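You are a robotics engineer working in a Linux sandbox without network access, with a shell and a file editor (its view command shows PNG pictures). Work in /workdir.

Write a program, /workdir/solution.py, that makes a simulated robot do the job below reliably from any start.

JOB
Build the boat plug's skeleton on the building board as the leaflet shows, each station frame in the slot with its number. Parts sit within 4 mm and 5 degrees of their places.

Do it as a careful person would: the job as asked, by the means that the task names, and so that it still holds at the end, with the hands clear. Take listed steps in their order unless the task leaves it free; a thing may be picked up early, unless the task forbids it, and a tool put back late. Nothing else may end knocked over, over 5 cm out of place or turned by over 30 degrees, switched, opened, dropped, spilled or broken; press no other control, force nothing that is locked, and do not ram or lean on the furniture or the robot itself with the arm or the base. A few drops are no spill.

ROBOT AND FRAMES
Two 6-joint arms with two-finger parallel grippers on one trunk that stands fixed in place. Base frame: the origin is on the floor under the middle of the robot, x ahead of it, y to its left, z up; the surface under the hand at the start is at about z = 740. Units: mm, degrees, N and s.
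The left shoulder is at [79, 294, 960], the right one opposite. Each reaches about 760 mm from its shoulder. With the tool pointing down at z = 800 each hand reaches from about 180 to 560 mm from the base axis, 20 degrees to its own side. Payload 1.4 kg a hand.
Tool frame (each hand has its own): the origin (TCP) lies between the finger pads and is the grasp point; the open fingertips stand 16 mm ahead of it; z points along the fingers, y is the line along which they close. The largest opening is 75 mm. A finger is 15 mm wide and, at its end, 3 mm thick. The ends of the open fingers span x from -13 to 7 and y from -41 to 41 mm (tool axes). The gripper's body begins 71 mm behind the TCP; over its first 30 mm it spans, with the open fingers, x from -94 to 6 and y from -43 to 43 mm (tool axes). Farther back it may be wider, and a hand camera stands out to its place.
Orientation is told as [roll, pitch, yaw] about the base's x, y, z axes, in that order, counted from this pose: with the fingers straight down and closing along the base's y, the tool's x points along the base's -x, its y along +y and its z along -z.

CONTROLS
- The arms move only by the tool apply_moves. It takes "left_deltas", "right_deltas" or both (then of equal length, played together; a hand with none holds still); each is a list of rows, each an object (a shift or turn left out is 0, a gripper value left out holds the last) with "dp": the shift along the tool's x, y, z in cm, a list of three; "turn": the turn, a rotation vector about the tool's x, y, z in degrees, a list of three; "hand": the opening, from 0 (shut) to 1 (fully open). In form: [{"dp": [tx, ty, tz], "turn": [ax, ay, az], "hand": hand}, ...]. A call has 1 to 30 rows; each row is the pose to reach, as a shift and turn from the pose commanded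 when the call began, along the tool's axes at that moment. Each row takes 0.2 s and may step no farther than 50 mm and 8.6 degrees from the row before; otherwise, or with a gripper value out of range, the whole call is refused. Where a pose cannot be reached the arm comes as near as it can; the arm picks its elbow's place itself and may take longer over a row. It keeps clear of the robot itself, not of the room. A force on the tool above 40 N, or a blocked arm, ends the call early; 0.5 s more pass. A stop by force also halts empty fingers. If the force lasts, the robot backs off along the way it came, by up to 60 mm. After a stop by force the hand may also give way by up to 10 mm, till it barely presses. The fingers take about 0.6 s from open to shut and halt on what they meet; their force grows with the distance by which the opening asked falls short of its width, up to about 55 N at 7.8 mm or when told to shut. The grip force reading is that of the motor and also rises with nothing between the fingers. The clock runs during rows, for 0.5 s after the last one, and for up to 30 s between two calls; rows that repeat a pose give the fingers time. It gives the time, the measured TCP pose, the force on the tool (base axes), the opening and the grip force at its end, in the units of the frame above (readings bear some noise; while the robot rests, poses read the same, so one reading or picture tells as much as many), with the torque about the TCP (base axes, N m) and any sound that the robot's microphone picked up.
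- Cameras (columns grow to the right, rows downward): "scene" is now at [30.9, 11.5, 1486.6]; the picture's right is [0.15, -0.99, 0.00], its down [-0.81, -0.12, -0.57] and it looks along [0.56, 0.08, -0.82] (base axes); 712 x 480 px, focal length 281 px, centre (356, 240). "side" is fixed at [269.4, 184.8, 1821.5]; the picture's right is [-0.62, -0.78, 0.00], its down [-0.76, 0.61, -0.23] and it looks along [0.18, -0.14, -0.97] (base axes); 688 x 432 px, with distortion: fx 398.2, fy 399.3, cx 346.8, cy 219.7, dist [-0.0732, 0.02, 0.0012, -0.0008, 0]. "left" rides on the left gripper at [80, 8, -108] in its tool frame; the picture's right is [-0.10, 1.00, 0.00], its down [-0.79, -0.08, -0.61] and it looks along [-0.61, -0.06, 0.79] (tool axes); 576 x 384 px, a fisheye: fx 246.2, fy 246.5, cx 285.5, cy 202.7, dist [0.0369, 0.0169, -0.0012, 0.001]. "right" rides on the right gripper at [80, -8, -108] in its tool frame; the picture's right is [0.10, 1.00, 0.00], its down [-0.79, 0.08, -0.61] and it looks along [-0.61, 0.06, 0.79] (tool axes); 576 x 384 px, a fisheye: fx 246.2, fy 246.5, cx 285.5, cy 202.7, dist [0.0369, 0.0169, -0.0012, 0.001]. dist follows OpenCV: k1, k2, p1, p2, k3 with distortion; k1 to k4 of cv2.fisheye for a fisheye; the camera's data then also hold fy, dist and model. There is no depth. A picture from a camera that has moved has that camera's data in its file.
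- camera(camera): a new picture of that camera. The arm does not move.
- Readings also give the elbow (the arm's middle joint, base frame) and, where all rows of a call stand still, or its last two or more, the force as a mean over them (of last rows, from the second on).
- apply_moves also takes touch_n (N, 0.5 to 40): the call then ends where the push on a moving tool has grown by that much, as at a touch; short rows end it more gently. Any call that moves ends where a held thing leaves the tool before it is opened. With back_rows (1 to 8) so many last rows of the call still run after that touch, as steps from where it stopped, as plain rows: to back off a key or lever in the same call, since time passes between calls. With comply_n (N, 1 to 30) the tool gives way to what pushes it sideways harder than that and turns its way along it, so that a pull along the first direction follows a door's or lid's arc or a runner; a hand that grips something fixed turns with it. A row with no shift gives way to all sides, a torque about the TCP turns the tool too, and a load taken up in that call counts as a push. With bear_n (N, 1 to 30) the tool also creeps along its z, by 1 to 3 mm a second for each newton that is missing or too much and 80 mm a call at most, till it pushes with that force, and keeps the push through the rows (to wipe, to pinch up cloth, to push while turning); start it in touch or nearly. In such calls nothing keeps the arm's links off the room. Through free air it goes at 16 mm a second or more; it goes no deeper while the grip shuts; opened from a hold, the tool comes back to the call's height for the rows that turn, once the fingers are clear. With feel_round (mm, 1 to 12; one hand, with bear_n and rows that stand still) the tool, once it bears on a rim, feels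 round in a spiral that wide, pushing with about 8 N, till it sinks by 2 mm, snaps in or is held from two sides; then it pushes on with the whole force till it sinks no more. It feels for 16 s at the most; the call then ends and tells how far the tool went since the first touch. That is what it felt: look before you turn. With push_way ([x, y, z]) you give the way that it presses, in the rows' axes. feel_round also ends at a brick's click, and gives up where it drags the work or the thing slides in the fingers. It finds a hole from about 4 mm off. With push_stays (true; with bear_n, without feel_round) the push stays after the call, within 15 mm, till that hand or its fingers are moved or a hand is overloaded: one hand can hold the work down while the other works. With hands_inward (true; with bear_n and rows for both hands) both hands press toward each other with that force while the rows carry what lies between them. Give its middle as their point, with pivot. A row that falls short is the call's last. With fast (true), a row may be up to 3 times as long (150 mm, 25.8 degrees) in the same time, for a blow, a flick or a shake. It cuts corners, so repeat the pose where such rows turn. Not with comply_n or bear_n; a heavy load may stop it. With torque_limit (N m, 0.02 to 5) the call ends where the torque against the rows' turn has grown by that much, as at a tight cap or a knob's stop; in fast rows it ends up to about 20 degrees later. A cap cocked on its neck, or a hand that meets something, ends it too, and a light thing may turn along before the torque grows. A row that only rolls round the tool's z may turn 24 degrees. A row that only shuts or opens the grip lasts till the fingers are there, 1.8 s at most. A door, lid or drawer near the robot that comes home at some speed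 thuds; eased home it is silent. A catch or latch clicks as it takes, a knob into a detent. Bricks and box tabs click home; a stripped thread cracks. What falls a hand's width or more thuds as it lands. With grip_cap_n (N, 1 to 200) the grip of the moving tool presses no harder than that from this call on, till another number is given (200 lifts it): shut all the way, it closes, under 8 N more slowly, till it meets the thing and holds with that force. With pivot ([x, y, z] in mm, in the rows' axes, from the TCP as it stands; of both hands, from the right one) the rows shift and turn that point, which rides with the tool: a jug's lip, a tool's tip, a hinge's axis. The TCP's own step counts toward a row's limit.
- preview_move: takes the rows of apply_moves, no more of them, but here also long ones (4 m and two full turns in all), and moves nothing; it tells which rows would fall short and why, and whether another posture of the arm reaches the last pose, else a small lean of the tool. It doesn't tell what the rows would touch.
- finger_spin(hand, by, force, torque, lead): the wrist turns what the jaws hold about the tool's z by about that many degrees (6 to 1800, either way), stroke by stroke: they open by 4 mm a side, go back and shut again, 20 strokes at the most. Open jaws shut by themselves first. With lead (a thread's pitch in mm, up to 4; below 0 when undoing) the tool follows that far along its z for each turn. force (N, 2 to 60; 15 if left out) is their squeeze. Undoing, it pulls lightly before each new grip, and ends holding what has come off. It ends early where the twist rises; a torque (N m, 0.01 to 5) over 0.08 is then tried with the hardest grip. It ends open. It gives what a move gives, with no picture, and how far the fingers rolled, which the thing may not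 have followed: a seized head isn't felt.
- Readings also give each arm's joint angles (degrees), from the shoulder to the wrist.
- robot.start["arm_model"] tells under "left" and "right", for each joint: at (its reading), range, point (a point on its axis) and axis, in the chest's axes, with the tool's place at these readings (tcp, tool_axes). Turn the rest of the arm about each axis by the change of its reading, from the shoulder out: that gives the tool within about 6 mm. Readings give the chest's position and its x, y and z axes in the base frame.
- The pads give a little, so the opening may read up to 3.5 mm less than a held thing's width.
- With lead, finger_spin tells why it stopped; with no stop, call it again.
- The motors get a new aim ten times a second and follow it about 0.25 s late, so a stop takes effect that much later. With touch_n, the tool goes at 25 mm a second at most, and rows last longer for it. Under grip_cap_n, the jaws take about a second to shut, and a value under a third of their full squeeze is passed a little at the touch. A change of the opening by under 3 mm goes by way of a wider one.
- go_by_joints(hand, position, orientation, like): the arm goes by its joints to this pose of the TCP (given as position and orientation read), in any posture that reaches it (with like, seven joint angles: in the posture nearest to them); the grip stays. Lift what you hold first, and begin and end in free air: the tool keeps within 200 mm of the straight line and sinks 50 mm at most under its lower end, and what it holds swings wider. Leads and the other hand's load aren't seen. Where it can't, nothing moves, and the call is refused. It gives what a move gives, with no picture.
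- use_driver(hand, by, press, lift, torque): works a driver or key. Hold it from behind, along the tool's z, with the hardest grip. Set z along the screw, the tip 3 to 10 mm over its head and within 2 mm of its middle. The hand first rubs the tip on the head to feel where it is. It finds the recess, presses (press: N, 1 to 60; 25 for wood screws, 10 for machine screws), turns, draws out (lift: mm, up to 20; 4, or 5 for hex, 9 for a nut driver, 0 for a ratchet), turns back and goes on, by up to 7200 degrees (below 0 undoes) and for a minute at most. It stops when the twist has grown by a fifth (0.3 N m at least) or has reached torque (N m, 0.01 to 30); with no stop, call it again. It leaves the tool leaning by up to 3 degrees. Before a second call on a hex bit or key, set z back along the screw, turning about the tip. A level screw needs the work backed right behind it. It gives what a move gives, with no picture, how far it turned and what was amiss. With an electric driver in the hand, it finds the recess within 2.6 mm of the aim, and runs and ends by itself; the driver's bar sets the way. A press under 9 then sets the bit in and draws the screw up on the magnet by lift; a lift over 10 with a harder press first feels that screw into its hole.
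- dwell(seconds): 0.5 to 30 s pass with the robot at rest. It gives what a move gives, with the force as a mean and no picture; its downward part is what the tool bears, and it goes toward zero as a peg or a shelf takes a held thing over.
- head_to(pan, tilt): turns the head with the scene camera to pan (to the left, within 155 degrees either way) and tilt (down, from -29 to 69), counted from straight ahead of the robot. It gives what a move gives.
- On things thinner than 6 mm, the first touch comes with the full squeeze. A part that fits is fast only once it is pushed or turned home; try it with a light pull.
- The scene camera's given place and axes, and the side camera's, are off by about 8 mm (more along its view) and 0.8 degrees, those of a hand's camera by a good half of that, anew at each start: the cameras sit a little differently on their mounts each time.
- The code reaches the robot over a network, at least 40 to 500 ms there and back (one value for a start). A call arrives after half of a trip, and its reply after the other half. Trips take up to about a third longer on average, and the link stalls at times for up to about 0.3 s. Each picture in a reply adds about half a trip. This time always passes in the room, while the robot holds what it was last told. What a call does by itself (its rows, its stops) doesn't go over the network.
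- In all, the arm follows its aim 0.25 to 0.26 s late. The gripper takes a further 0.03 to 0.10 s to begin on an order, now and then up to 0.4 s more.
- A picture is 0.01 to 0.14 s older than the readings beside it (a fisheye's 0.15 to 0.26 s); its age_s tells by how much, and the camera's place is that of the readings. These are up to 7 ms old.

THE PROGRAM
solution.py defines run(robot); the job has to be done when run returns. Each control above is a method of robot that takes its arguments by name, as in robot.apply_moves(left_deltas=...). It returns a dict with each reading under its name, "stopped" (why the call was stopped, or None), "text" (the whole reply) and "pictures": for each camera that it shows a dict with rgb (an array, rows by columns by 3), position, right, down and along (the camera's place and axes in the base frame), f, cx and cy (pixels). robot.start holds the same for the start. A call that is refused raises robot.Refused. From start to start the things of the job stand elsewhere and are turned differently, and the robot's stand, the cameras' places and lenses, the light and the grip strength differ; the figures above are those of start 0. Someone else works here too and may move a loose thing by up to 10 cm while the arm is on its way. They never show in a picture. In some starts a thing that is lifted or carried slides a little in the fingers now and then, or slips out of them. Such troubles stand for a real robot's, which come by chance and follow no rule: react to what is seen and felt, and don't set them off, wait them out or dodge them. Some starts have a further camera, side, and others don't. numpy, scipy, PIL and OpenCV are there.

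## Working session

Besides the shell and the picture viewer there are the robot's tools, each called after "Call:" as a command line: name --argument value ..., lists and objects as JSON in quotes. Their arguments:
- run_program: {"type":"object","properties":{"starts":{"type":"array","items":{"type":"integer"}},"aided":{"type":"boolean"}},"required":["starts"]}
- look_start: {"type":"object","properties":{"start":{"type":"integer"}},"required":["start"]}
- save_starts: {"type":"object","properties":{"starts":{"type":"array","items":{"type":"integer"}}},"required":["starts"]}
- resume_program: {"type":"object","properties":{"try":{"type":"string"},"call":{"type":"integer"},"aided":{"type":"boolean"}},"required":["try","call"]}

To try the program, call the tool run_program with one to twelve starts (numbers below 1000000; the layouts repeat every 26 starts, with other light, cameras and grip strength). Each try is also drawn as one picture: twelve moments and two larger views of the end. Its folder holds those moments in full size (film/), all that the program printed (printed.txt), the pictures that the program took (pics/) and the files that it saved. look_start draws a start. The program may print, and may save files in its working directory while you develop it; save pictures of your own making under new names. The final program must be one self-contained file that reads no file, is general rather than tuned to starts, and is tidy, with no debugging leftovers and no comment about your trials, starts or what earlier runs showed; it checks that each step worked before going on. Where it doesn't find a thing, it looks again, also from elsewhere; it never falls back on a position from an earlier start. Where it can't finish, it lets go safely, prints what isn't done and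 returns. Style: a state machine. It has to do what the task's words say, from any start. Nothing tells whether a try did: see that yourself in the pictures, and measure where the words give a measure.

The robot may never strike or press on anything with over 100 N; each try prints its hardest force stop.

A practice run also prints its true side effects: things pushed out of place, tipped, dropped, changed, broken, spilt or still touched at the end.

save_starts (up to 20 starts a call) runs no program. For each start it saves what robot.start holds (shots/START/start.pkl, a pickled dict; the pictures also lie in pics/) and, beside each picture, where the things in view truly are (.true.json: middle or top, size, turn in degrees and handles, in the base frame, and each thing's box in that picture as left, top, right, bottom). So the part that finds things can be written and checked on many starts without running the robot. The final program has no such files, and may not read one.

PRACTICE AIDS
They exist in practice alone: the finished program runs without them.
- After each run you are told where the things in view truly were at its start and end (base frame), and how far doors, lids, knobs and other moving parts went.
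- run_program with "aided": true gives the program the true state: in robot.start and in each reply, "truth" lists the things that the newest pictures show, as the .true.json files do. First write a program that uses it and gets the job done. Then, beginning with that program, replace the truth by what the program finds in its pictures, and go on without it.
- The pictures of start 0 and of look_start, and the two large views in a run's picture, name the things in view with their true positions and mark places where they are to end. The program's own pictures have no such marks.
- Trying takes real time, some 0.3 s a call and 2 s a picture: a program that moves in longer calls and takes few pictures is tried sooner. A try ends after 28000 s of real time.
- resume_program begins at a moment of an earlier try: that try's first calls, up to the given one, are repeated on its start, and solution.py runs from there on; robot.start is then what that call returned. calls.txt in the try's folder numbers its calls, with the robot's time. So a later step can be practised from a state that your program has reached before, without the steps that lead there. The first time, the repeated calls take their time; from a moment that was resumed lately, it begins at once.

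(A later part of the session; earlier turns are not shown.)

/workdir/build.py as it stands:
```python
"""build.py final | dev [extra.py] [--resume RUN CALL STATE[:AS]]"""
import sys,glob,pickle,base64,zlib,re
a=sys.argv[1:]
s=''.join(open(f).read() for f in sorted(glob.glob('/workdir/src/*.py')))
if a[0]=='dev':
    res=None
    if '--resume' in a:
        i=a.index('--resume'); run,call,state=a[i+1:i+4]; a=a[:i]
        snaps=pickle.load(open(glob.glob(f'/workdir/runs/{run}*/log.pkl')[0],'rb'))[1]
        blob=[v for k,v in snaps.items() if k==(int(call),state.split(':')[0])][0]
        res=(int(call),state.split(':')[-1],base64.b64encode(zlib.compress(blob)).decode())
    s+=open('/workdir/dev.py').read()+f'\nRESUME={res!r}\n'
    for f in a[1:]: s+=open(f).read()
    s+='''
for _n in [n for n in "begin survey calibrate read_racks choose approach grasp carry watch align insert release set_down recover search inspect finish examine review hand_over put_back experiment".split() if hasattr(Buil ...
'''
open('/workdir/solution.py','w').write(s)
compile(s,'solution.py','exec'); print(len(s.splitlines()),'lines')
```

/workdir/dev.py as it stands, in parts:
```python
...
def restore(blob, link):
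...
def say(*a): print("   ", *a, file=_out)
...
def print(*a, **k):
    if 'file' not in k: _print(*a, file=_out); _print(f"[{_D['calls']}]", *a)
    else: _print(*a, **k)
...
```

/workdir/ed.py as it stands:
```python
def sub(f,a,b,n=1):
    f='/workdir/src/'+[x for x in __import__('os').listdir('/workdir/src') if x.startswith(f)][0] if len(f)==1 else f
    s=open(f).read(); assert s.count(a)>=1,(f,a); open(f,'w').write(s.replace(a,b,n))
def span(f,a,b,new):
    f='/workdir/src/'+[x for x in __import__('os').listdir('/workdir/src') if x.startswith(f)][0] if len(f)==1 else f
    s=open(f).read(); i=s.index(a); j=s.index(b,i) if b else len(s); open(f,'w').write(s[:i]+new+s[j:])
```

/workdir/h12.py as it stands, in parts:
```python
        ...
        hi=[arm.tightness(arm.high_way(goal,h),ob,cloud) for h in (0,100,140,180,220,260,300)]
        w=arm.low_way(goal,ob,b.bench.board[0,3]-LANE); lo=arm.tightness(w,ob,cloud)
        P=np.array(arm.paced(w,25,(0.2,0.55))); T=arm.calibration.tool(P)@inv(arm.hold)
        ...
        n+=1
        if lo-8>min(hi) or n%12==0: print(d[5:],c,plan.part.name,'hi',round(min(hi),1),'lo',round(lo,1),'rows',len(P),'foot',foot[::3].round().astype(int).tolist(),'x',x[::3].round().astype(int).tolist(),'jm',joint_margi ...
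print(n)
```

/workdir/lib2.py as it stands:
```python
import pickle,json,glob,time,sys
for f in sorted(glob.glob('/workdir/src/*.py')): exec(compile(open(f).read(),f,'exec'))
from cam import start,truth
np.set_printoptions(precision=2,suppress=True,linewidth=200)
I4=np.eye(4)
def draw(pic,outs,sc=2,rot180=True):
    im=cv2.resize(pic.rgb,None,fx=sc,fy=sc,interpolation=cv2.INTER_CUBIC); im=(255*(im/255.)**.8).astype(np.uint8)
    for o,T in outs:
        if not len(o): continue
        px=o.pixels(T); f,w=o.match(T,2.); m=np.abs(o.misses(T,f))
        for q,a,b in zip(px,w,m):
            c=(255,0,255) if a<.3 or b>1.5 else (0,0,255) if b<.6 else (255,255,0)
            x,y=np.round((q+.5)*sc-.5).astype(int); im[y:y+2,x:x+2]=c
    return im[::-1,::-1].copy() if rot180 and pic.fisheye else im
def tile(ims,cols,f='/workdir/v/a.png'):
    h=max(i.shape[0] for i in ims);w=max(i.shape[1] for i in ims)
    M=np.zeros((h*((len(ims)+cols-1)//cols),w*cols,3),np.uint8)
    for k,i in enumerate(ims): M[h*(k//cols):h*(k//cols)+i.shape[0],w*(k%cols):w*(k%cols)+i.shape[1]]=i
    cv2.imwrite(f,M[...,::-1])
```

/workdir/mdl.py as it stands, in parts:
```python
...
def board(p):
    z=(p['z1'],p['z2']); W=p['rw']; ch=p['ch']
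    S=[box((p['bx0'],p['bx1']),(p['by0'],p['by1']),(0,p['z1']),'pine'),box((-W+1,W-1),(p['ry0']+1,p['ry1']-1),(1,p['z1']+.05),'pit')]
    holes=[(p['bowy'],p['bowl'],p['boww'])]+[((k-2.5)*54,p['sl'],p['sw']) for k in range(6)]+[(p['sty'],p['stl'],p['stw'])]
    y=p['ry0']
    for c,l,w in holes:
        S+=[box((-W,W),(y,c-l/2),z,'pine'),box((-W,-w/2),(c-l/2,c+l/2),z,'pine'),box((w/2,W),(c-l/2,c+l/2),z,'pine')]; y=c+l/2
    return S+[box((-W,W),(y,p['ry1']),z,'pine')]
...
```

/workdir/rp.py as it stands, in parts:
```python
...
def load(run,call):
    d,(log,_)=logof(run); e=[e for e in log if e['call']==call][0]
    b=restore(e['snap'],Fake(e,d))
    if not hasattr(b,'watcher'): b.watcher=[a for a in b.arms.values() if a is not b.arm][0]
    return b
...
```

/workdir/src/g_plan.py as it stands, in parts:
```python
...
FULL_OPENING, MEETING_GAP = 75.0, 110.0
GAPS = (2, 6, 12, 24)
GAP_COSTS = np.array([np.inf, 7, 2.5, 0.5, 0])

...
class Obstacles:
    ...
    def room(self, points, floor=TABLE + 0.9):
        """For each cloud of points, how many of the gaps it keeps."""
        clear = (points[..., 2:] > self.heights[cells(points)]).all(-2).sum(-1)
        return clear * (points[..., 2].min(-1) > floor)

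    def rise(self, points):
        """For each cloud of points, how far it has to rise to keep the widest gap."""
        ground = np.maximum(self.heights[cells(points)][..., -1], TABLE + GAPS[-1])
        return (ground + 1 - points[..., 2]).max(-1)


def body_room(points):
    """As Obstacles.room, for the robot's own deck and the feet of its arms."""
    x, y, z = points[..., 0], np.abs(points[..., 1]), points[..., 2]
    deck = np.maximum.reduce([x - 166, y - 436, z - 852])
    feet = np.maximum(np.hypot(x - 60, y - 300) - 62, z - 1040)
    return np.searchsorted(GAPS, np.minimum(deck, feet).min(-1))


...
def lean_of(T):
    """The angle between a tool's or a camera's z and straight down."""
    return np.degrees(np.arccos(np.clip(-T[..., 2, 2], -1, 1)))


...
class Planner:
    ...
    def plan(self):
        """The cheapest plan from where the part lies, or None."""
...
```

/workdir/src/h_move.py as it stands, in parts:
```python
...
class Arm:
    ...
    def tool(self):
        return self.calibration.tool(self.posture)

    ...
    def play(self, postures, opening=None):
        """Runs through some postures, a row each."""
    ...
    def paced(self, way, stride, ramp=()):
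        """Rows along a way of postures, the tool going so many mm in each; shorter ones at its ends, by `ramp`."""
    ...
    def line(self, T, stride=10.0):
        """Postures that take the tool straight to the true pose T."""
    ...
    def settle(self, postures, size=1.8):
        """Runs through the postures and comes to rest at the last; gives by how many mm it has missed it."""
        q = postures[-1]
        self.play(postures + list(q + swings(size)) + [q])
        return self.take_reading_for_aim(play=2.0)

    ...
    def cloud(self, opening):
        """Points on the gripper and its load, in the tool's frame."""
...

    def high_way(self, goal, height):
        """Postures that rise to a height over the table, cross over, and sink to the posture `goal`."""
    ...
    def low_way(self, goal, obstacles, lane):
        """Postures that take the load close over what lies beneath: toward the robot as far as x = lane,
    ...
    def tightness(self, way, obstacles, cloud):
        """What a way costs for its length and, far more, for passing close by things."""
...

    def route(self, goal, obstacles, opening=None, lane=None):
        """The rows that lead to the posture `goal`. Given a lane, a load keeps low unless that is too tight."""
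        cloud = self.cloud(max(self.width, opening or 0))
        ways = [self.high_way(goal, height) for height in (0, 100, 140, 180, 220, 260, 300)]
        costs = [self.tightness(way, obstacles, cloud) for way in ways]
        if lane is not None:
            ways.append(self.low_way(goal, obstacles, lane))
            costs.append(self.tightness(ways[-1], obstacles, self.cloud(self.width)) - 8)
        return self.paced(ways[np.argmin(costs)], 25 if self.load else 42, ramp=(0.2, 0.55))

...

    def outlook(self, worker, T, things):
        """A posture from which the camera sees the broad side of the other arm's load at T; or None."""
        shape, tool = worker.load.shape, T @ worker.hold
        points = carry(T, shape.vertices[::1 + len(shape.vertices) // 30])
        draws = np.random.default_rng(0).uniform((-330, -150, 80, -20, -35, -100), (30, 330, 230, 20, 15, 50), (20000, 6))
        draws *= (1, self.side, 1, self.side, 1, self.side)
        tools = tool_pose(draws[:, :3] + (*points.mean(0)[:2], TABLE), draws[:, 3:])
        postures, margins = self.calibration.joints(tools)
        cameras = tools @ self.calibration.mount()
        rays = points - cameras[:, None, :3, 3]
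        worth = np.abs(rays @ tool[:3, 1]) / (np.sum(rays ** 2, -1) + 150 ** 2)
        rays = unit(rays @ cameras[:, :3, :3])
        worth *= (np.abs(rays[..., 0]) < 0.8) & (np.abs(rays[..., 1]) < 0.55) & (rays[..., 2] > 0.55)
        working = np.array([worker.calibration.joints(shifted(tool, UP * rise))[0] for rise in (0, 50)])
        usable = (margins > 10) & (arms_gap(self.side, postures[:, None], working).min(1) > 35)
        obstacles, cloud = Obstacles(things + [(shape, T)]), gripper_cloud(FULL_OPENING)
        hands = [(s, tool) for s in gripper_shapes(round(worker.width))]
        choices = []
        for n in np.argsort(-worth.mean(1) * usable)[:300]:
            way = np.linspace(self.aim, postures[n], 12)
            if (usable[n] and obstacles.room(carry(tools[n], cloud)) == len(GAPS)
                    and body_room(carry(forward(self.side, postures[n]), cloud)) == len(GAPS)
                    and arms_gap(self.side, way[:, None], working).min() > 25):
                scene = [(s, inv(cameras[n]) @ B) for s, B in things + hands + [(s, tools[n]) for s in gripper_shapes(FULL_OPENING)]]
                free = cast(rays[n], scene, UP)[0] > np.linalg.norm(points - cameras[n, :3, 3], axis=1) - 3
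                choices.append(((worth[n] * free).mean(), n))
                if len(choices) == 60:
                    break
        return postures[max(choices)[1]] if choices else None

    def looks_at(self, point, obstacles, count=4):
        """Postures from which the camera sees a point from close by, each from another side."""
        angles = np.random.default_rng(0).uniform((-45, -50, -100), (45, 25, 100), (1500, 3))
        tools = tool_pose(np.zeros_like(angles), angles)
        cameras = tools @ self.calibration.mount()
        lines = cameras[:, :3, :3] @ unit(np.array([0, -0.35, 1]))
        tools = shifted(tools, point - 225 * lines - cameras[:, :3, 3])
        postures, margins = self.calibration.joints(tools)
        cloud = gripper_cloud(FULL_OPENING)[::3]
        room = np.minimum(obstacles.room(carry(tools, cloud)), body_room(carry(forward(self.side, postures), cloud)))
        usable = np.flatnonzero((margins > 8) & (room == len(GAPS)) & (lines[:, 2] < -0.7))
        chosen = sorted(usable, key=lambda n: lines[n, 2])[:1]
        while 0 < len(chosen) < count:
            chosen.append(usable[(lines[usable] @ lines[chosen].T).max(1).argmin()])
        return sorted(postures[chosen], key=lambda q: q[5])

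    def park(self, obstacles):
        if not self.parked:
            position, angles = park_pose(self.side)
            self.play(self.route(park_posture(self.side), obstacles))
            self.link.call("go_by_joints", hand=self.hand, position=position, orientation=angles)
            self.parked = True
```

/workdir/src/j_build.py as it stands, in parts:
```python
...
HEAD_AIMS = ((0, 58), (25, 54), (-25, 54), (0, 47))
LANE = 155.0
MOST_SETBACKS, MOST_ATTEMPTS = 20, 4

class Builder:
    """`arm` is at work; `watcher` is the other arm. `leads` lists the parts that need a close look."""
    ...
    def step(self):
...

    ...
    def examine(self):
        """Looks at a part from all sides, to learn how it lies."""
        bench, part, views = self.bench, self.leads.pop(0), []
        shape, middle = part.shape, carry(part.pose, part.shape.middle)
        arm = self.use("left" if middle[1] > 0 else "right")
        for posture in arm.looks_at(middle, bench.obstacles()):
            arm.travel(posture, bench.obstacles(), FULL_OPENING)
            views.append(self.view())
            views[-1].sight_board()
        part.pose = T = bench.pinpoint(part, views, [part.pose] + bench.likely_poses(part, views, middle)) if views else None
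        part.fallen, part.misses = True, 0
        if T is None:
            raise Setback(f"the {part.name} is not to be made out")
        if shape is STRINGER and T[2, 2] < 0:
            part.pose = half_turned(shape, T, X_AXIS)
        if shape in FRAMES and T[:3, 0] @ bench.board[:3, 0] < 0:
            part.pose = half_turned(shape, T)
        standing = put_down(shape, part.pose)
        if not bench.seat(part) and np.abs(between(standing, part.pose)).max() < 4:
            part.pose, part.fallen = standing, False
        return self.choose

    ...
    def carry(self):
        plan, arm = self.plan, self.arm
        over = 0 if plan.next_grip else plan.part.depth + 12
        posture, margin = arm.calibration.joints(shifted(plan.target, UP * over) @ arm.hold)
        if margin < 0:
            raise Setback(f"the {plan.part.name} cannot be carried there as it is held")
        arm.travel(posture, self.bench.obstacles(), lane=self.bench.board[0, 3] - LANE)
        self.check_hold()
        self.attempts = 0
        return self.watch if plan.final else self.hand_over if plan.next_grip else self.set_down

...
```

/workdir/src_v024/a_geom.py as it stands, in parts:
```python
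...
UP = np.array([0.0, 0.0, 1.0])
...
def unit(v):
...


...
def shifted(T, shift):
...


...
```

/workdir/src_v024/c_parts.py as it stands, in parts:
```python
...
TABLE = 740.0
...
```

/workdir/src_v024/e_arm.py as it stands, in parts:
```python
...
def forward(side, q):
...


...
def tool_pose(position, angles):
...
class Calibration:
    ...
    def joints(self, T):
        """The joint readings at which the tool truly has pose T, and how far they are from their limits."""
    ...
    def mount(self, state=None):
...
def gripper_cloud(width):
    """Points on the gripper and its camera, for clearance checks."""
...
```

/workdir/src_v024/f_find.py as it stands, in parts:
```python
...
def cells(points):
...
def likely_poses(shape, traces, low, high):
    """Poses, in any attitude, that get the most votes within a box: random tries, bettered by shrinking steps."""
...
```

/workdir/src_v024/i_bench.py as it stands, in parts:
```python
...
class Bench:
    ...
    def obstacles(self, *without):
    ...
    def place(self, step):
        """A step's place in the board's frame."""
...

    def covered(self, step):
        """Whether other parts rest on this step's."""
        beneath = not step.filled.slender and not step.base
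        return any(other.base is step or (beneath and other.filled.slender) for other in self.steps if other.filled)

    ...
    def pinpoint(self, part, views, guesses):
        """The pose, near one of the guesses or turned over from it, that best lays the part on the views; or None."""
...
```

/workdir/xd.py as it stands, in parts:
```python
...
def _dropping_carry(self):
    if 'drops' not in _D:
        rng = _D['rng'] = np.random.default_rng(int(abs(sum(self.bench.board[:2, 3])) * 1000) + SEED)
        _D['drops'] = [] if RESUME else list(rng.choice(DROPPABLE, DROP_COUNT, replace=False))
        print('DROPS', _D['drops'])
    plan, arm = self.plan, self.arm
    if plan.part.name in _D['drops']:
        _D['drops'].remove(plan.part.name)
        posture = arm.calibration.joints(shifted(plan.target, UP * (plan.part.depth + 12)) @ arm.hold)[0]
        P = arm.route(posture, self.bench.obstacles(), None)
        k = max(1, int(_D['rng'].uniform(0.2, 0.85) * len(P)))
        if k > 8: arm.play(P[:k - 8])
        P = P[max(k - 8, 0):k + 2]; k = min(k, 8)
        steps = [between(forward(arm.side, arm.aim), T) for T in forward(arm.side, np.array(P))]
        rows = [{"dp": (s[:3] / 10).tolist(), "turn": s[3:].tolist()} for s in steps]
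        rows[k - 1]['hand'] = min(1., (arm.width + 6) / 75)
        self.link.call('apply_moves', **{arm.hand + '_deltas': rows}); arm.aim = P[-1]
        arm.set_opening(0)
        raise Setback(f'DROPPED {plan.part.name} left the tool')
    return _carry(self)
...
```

```bash
cd /workdir && cat > h13.py <<'E'
exec(open('rp.py').read())
import sys
class L:
    def __init__(s,r): s.readings=r
d,c=sys.argv[1],int(sys.argv[2])
log,snaps=pickle.load(open('runs/'+d+'/log.pkl','rb'))
e=[e for e in log if e['call']<=c][-1]
b=restore(snaps[c,'carry'],L(e['read'])); arm,plan=b.arm,b.plan
goal=arm.calibration.joints(shifted(plan.target,UP*(plan.part.depth+12))@arm.hold)[0]
ob=b.bench.obstacles(); cloud=arm.cloud(arm.width)
P=np.array(arm.paced(arm.low_way(goal,ob,b.bench.board[0,3]-LANE),40)); T=arm.calibration.tool(P)
for q,t in list(zip(P,T))[:12]: print(q.round(),t[:3,3].round(),round(lean_of(t)),ob.room(carry(t,cloud)),body_room(carry(forward(arm.side,q),cloud)))
E
python3 h13.py 024_start2 93; python3 h13.py 020_start17 89 | head -8
```

```text
[ -9.  10. 137.  -6.  84.  -4.] [ 419. -336.  836.] 39 4 4
[-10.   1. 143.  -3.  84.  -5.] [ 385. -336.  849.] 39 4 4
[-12.  -9. 148.   3.  83.  -6.] [ 353. -336.  865.] 39 3 4
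[-14. -20. 154.   7.  81.  -8.] [ 316. -336.  868.] 39 4 3
[ -9. -26. 157.  11.  85.  -4.] [ 299. -316.  867.] 39 3 4
[  1. -21. 160.   4.  91.   4.] [ 299. -285.  847.] 38 4 1
[ 11. -14. 161.  -4.  96.  12.] [ 299. -255.  825.] 37 4 0
[ 21.  -8. 159.  -5. 102.  21.] [ 299. -220.  817.] 36 4 0
[ 30.  -7. 154.   1. 107.  29.] [ 300. -185.  828.] 36 4 0
[ 37.  -5. 147.   9. 110.  35.] [ 300. -152.  844.] 35 4 2
[ 44.   1. 141.  12. 114.  42.] [ 300. -114.  844.] 35 4 2
[ 50.   7. 133.  15. 116.  47.] [300. -76. 844.] 35 4 2
[ -9.  10. 139. -10.  84. -10.] [ 416. -342.  826.] 40 4 4
[-10.   3. 148. -11.  84. -11.] [ 377. -342.  826.] 40 4 4
[-12.  -8. 154.  -6.  82. -13.] [ 342. -342.  839.] 40 4 4
[-14. -21. 156.   4.  81. -14.] [ 311. -342.  858.] 40 4 3
[ -7. -25. 158.   7.  86.  -9.] [ 298. -317.  858.] 39 4 3
[  5. -25. 157.   8.  93.   1.] [ 298. -280.  859.] 38 4 3
[ 17. -21. 156.   8.  99.  11.] [ 299. -243.  856.] 37 3 3
[ 25. -13. 156.   1. 104.  18.] [ 299. -214.  833.] 36 4 0
```

```bash
cd /workdir && cat > e32.py <<'E'
from ed import *
sub('g','''        ground = np.maximum(self.heights[cells(points)][..., -1], TABLE + GAPS[-1])
        return (ground + 1 - points[..., 2]).max(-1)''','''        ground = np.where(points[..., 0] < DECK[0] + 35, DECK[2], TABLE) + GAPS[-1]
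        return (np.maximum(ground, self.heights[cells(points)][..., -1]) + 1 - points[..., 2]).max(-1)''')
sub('g','''    deck = np.maximum.reduce([x - 166, y - 436, z - 852])''','''    deck = np.maximum.reduce([x - DECK[0], y - DECK[1], z - DECK[2]])''')
sub('g','GAPS = (2, 6, 12, 24)\n','DECK = (166, 436, 852)\nGAPS = (2, 6, 12, 24)\n')
E
python3 e32.py; sed -i 's/ or n%12==0//' h12.py; python3 h12.py 020 024 | cut -c1-220
```

```text
020_start17 323 stringer hi 1.0 lo 66.4 rows 51 foot [46, 52, 80, 119, 137, 137, 137, 137, 137, 137, 121, 111, 92, 65, 50, 94, 115] x [-159, -158, -169, -180, -186, -183, -177, -168, -165, -167, -168, -169, -170, -169, -
020_start18 341 stringer hi 0.8 lo 10.3 rows 51 foot [45, 64, 65, 88, 114, 120, 123, 123, 123, 123, 116, 112, 94, 67, 62, 93, 115] x [-162, -175, -185, -202, -210, -216, -217, -209, -199, -177, -168, -169, -170, -169, -1
020_start3 187 frame 1 hi 1.6 lo 96.1 rows 37 foot [51, 48, 56, 63, 46, 51, 65, 57, 51, 56, 59, 75, 47] x [-7, -64, -136, -156, -157, -157, -157, -157, -156, -149, -77, -8, 1] jm 8.0 0.1
020_start3 321 frame 6 hi 1.8 lo 74.1 rows 38 foot [54, 53, 80, 76, 70, 66, 65, 67, 72, 79, 80, 76, 52] x [-3, -57, -122, -156, -157, -158, -158, -158, -157, -155, -93, -33, -1] jm 3.0 0.1
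020_start3 399 stringer hi 1.1 lo 13.3 rows 53 foot [50, 108, 127, 119, 112, 105, 101, 109, 113, 121, 123, 123, 113, 85, 55, 65, 107, 106] x [-187, -187, -185, -183, -182, -181, -180, -180, -180, -179, -179, -177, -176, 
024_start20 384 stringer hi 1.0 lo 10.4 rows 51 foot [46, 52, 59, 96, 136, 137, 137, 137, 137, 137, 116, 111, 93, 64, 49, 93, 115] x [-158, -157, -157, -158, -170, -168, -165, -163, -165, -167, -168, -169, -169, -169, -1
172
```

```bash
cd /workdir && cat > e33.py <<'E'
from ed import *
span('h','    def route(','    def outlook(','''    def route(self, goal, obstacles, opening=None, lanes=()):
        """The rows that lead to the posture `goal`. A load keeps low, in the first of `lanes` that is not too tight."""
        cloud = self.cloud(max(self.width, opening or 0))
        ways = [self.low_way(goal, obstacles, lane) for lane in lanes]
        ways += [self.high_way(goal, height) for height in (0, 100, 140, 180, 220, 260, 300)]
        costs = [self.tightness(way, obstacles, cloud) + 6 * min(n, len(lanes)) for n, way in enumerate(ways)]
        return self.paced(ways[np.argmin(costs)], 25 if self.load else 42, ramp=(0.2, 0.55))

    def travel(self, goal, obstacles, opening=None, lanes=()):
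        self.play(self.route(goal, obstacles, opening, lanes) + [goal] * 3, opening)

''')
sub('j','lane=self.bench.board[0, 3] - LANE)','lanes=self.bench.board[0, 3] - LANES)')
sub('j','LANE = 155.0\n','LANES = np.array([155, 110])\n')
sub('h12.py','w=arm.low_way(goal,ob,b.bench.board[0,3]-LANE); lo=arm.tightness(w,ob,cloud)','ws=[arm.low_way(goal,ob,x) for x in b.bench.board[0,3]-LANES]; los=[arm.tightness(w,ob,cloud)+6*k for k,w in enumerate(ws)]; lo=min(los)-4; w=ws[np.argmin(los)]')
sub('xd.py',"arm.route(posture, self.bench.obstacles(), None)","arm.route(posture, self.bench.obstacles(), None, self.bench.board[0, 3] - LANES)")
# looks and examine
span('h','    def looks_at(','    def park(','''    def looks_at(self, point, obstacles, count=4):
        """Postures from which the camera sees a point from close by, each from another side."""
        draws = np.random.default_rng(0).uniform((-45, -60, -100, 170), (45, 25, 100, 240), (3000, 4))
        tools = tool_pose(np.zeros((len(draws), 3)), draws[:, :3])
        cameras = tools @ self.calibration.mount()
        lines = cameras[:, :3, :3] @ unit(np.array([0, -0.35, 1]))
        tools = shifted(tools, point - draws[:, 3:] * lines - cameras[:, :3, 3])
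        postures, margins = self.calibration.joints(tools)
        cloud = gripper_cloud(FULL_OPENING)[::3]
        room = np.minimum(obstacles.room(carry(tools, cloud)), body_room(carry(forward(self.side, postures), cloud)))
        usable = np.flatnonzero((margins > 8) & (room == len(GAPS)))
        chosen = sorted(usable, key=lambda n: lines[n, 2])[:1]
        while 0 < len(chosen) < count:
            steep = usable[lines[usable, 2] < max(-0.7, lines[chosen[0], 2] + 0.25)]
            chosen.append(steep[(lines[steep] @ lines[chosen].T).max(1).argmin()])
        return sorted(postures[chosen], key=lambda q: q[5])

''')
E
python3 e33.py; python3 h12.py 020 024 | cut -c1-220; cat src/f_find.py
```

```text
020_start17 323 stringer hi 1.0 lo 51.1 rows 48 foot [46, 53, 78, 119, 137, 137, 137, 137, 137, 123, 117, 116, 110, 99, 94, 115] x [-158, -158, -163, -172, -180, -175, -169, -157, -144, -138, -136, -134, -130, -127, -114
020_start3 187 frame 1 hi 1.6 lo 13.9 rows 35 foot [51, 49, 88, 90, 86, 75, 65, 53, 51, 56, 71, 51] x [-7, -63, -110, -111, -112, -112, -112, -112, -111, -99, -31, 1] jm 9.0 0.2
020_start3 399 stringer hi 1.1 lo 9.3 rows 53 foot [50, 108, 127, 119, 112, 105, 101, 109, 113, 121, 123, 123, 113, 85, 55, 65, 107, 106] x [-187, -187, -185, -183, -182, -181, -180, -180, -180, -179, -179, -177, -176, -
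172
# ---------------------------------------------------------------------------
# Finding things on the table by colour and silhouette
# ---------------------------------------------------------------------------

CELL = 2.0
GRID_CORNER, GRID_SIZE = np.array([-20.0, -800.0]), (500, 800)
GRID = np.dstack([np.moveaxis(np.indices(GRID_SIZE), 0, -1) * CELL + GRID_CORNER, np.full(GRID_SIZE, TABLE)])
HUES = {"wood": (-7, 32, 0.14), "mahogany": (-23.5, -9, 0.22), "red": (-50, -23.5, 0.22),
        "green": (88, 150, 0.17), "blue": (165, 205, 0.25)}


def coloured(tones, colour):
    """Where tones, counted from those of the table, are of a colour. Wood is either pine or brown."""
    light, warm, green = np.moveaxis(tones, -1, 0)
    low, high, least = HUES.get(colour, HUES["wood"])
    hue = (np.degrees(np.arctan2(green, warm)) + 90) % 360 - 90
    least = np.where(light > 0.25, 0.6 * least, least - 0.1 * np.minimum(light, 0))
    mask = (np.hypot(warm, green) > least) & (hue > low) & (hue < high)
    return mask if colour in HUES else mask & ((warm - 2.5 * green > 0.34) == (colour == "brown"))


def murky(tones):
    """Where tones are too dark and grey to tell anything: the robot's own body, or deep shadow."""
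    return (tones[..., 0] < -0.6) & (np.linalg.norm(tones[..., 1:], axis=-1) < 0.25)


def cells(points):
    index = np.round((points[..., :2] - GRID_CORNER) / CELL).astype(int)
    return np.clip(index[..., 0], 0, GRID_SIZE[0] - 1), np.clip(index[..., 1], 0, GRID_SIZE[1] - 1)


def grown(image, radius):
    return cv2.dilate(image, np.ones((2 * int(radius / CELL) + 1,) * 2, np.uint8))


def resting(shape, x, y, yaw):
    """The pose of a shape that stands on the table with its middle over (x, y)."""
    middle = rot([0, 0, yaw]) @ shape.middle
    return pose((x - middle[0], y - middle[1], TABLE), (0, 0, yaw))


def put_down(shape, T):
    """The pose nearest to T in which the shape stands on the table."""
    return resting(shape, *carry(T, shape.middle)[:2], yaw_of(T))


def half_turned(shape, T, axis=UP):
    return T @ pose(shape.middle, 180 * axis) @ pose(-shape.middle)


class TopView:
    """A picture redrawn on the plane of the table, without the known things in it."""

    def __init__(self, picture, camera, known=()):
        self.eye = camera[:3, 3]
        points = carry(inv(camera), GRID)
        self.tones = cv2.remap(picture.tones, picture.project(points).astype(np.float32), None, cv2.INTER_LINEAR)
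        hidden = np.zeros(GRID_SIZE, np.uint8)
        for shape, T in known:
            self.paint(hidden, shape, T)
        self.seen = picture.shows(points, 2) & (grown(hidden, 4) == 0)
        sample = self.tones[self.seen & (np.abs(GRID[..., 0] - 470) < 230) & (np.abs(GRID[..., 1]) < 580)]
        self.table_tones = np.log(COLOURS["table"]) @ TONES
        if len(sample) > 100:
            sample = sample[sample[:, 0] > np.percentile(sample[:, 0], 75) - 0.7]
            self.table_tones = np.median(sample[sample[:, 1] < np.percentile(sample[:, 1], 70)], 0)
        self.tones -= self.table_tones
        self.seen &= ~murky(self.tones)

    def paint(self, mask, shape, T, corner=(0, 0)):
        V = carry(T, shape.vertices)
        spots = self.eye + (V - self.eye) * (self.eye[2] - TABLE) / np.maximum(self.eye[2] - V[:, 2:], 10)
        spots = np.round(8 * ((spots[:, :2] - GRID_CORNER) / CELL - corner)[:, ::-1]).astype(np.int32)
        facing = ((shape.anchors - carry(inv(T), self.eye)) * shape.normals).sum(1) < 0
        for triangle in spots[shape.triangles[facing[shape.triangles[:, 3]], :3]]:
            cv2.fillConvexPoly(mask, triangle, 1, shift=3)
        return mask

    def near_edge(self, start):
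        """The x at which the table ends, going toward the robot from `start`; at most 80 mm from there."""
        profile = np.median(self.tones[:, np.abs(GRID[0, :, 1]) < 500], 1)
        change, x = np.linalg.norm((profile[6:] - profile[:-6]) * (1, 2, 2), axis=1), GRID[3:-3, 0, 0]
        edges = x[(change > 0.25) & (x < start) & (x > start - 80)]
        return edges.max() if len(edges) else start - 15

    def blobs(self, colour, least):
        mask = (self.seen & coloured(self.tones, colour)).astype(np.uint8)
        mask = cv2.morphologyEx(mask, cv2.MORPH_CLOSE, np.ones((3, 3), np.uint8))
        count, labels, stats, _ = cv2.connectedComponentsWithStats(mask)
        return [np.argwhere(labels == n) for n in range(1, count) if stats[n, 4] * CELL ** 2 >= least]

    def candidates(self, shape, colour, most=4):
        """Poses of the shape on the table that explain a blob of its colour: (overlap, pose), best first."""
        span = shape.high - shape.low
        size = np.sort(span)
        found = []
        for blob in self.blobs(colour, 0.3 * size[0] * size[2] * min(1, 20 / size[0])):
            middle = blob.mean(0)
            spreads, axes = np.linalg.eigh(np.cov(blob.T))
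            if not 0.06 * size[2] < CELL * math.sqrt(spreads[1]) < size[2]:
                continue
            corner = np.maximum(blob.min(0) - int(size[2] / 3), 0)
            seen = self.seen[tuple(slice(a, b) for a, b in zip(corner, blob.max(0) + int(size[2] / 3)))]
            wanted = np.zeros(seen.shape, bool)
            wanted[tuple((blob - corner).T)] = True
            lengthwise = math.degrees(math.atan2(axes[1, 1], axes[0, 1]))
            for turn in range(0, 360, 180 if size[2] > 250 else 20):
                yaw = lengthwise + turn - 90 * (span[1] > span[0])
                spot = GRID_CORNER + CELL * middle
                spot += (self.eye[:2] - spot) * span[2] / 2 / (self.eye[2] - TABLE)
                for _ in range(3):
                    T = resting(shape, *spot, yaw)
                    drawn = (self.paint(np.zeros(seen.shape, np.uint8), shape, T, corner) > 0) & (seen | wanted)
                    if not drawn.any():
                        break
                    spot = spot + 0.85 * CELL * (middle - corner - np.argwhere(drawn).mean(0))
                found.append(((drawn & wanted).sum() / (drawn | wanted).sum(), T))
        return [f for f in sorted(found, key=lambda f: -f[0])[:most] if f[0] > 0.35]


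class Traces:
    """A view's vote on where a lost part is: for its colour where nothing known has it, against other colours."""

    def __init__(self, view, colour, things):
        self.picture, self.back = view.picture, inv(view.camera)
        rows, columns = np.indices(self.picture.rgb.shape[:2])[:, ::2, ::2]
        rays = self.picture.rays(np.stack([columns, rows], -1))
        scene = [(shape, self.back @ T) for shape, T in things] + view.foreground()
        depth, expected = cast(rays.reshape(-1, 3), scene, self.back[:3, 2])
        self.depth, expected = depth.reshape(rows.shape), expected.reshape(rays.shape) - np.log(COLOURS["table"]) @ TONES
        printed = (self.depth < 1e5) & (np.linalg.norm(expected[..., 1:], axis=-1) < 0.15)
        known = cv2.dilate((coloured(expected, colour) | printed).astype(np.uint8), np.ones((3, 3), np.uint8))
        tones = cv2.GaussianBlur(self.picture.tones, (0, 0), 0.8)[::2, ::2] - view.top_view(things).table_tones
        self.votes = np.where(coloured(tones, colour), 1.0 - known, murky(tones) - 1.0) * self.picture.shows(rays, 2)

    def at(self, points):
        """The votes at points in the camera; none where a known thing stands before them."""
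        column, row = np.moveaxis(np.round(self.picture.project(points) / 2).astype(int), -1, 0)
        pixel = np.clip(row, 0, self.votes.shape[0] - 1), np.clip(column, 0, self.votes.shape[1] - 1)
        return self.votes[pixel] * (np.linalg.norm(points, axis=-1) < self.depth[pixel] + 6) * (points[..., 2] > 10)

    def support(self, shape, poses):
        """The votes within the shape's silhouette, at each of the poses."""
        points, normals = shape.patches()
        poses = self.back @ poses
        points, normals = carry(poses, points), normals @ np.swapaxes(poses[:, :3, :3], 1, 2)
        return (self.at(points) * np.maximum(-(unit(points) * normals).sum(-1), 0)).mean(1)


def likely_poses(shape, traces, low, high):
    """Poses, in any attitude, that get the most votes within a box: random tries, bettered by shrinking steps."""
    random = np.random.default_rng(0)

    def placed(middles, turns):
        poses = pose(np.clip(middles, low, high), turns) @ pose(-shape.middle)
        lowest = (poses[:, 2, :3] @ shape.vertices.T).min(1) + poses[:, 2, 3]
        return shifted(poses, UP * np.maximum(TABLE - lowest, 0)[:, None])

    def votes(poses):
        return sum(trace.support(shape, poses) for trace in traces)

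    spots = random.uniform(low, high, (200000, 3))
    spots = spots[np.argsort(-sum(trace.at(carry(trace.back, spots)) for trace in traces))[:200]]
    turns = (about(2, random.uniform(0, 360, 4000)) @ Rotation.from_rotvec(random.normal(0, 0.25, (4000, 3))).as_matrix()
             @ random.choice(Rotation.create_group("O").as_matrix(), 4000))
    poses = placed(random.choice(spots, 4000), turns)
    merits, size = votes(poses), np.linalg.norm(shape.high - shape.low)
    for step, count in zip(np.geomspace(0.25, 0.02, 36), np.geomspace(120, 16, 36).astype(int)):
        poses = poses[np.argsort(-merits)[:count]]
        steps = random.normal(0, step, (12, count, 6)) * (random.random((12, count, 6)) < 0.5)
        steps[0] = 0
        tries = poses @ pose(shape.middle + 0.4 * size * steps[..., :3],
                             Rotation.from_rotvec(1.5 * steps[..., 3:].reshape(-1, 3)).as_matrix().reshape(12, count, 3, 3))
        tries = placed(tries[..., :3, 3].reshape(-1, 3), tries[..., :3, :3].reshape(-1, 3, 3))
        merits = votes(tries).reshape(12, count)
        poses, merits = tries.reshape(12, count, 4, 4)[merits.argmax(0), np.arange(count)], merits.max(0)
    return [poses[n] for n in np.argsort(-merits) if merits[n] > max(0.7 * merits.max(), 0.03)]


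def table_spread(T, shift, yaw, lift=0.3, tilt=0.3):
    """The spread, along T's own axes, of a thing that rests on something level."""
    axes = np.kron(np.eye(2), T[:3, :3].T)
    return axes @ spread_of(shift, shift, lift, tilt, tilt, yaw) @ axes.T


def spread_at(spread, T):
    """The spread of a frame, told for the pose T that rides in it."""
    J = np.array([between(T, nudged(np.eye(4), 0.01 * e) @ T) for e in np.eye(6)]).T / 0.01
    return J @ spread @ J.T


def levelled(T, height=TABLE):
    return pose((T[0, 3], T[1, 3], height), (0, 0, yaw_of(T)))
```

```bash
cd /workdir && cat > e34.py <<'E'
from ed import *
sub('j','''        part.pose = T = bench.pinpoint(part, views, [part.pose] + bench.likely_poses(part, views, middle)) if views else None
''','''        guesses = bench.seats_near(part) + [part.pose]
        part.pose = T = bench.pinpoint(part, views, guesses + bench.likely_poses(part, views, middle)) if views else None
''')
sub('i','''    def covered(self, step):''','''    def seats_near(self, part):
        seats = [self.board @ self.place(step) for step in self.steps if part in step.choice and not step.filled]
        return [T for T in seats if np.linalg.norm(carry(T, part.shape.middle) - carry(part.pose, part.shape.middle)) < 25]

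    def covered(self, step):''')
E
python3 e34.py; cat > x12.py <<'E'
_insert = Builder.insert
_REP = {}
def _repeating_insert(self):
    arm, part = self.arm, self.plan.part
    say('VARIANT', QUIVER[0], self.attempts)
    r = _insert(self)
    n = _REP[id(part)] = _REP.get(id(part), 0) + (r == self.release)
    if r == self.release:
        QUIVER[0] = 1.0 - QUIVER[0]
        if n < (6 if part.name == 'keel batten' else 3 if part.slender else 2 if part.name in ('fin', 'rudder', 'frame 1', 'bow block') else 1):
            arm.settle(arm.line(shifted(arm.tool, UP * (part.depth + 14)), 6)); self.attempts = 0
            return self.align
    return r
Builder.insert = _repeating_insert
MOST_SETBACKS = 6
E
python3 build.py dev x12.py
```

```text
2549 lines
```

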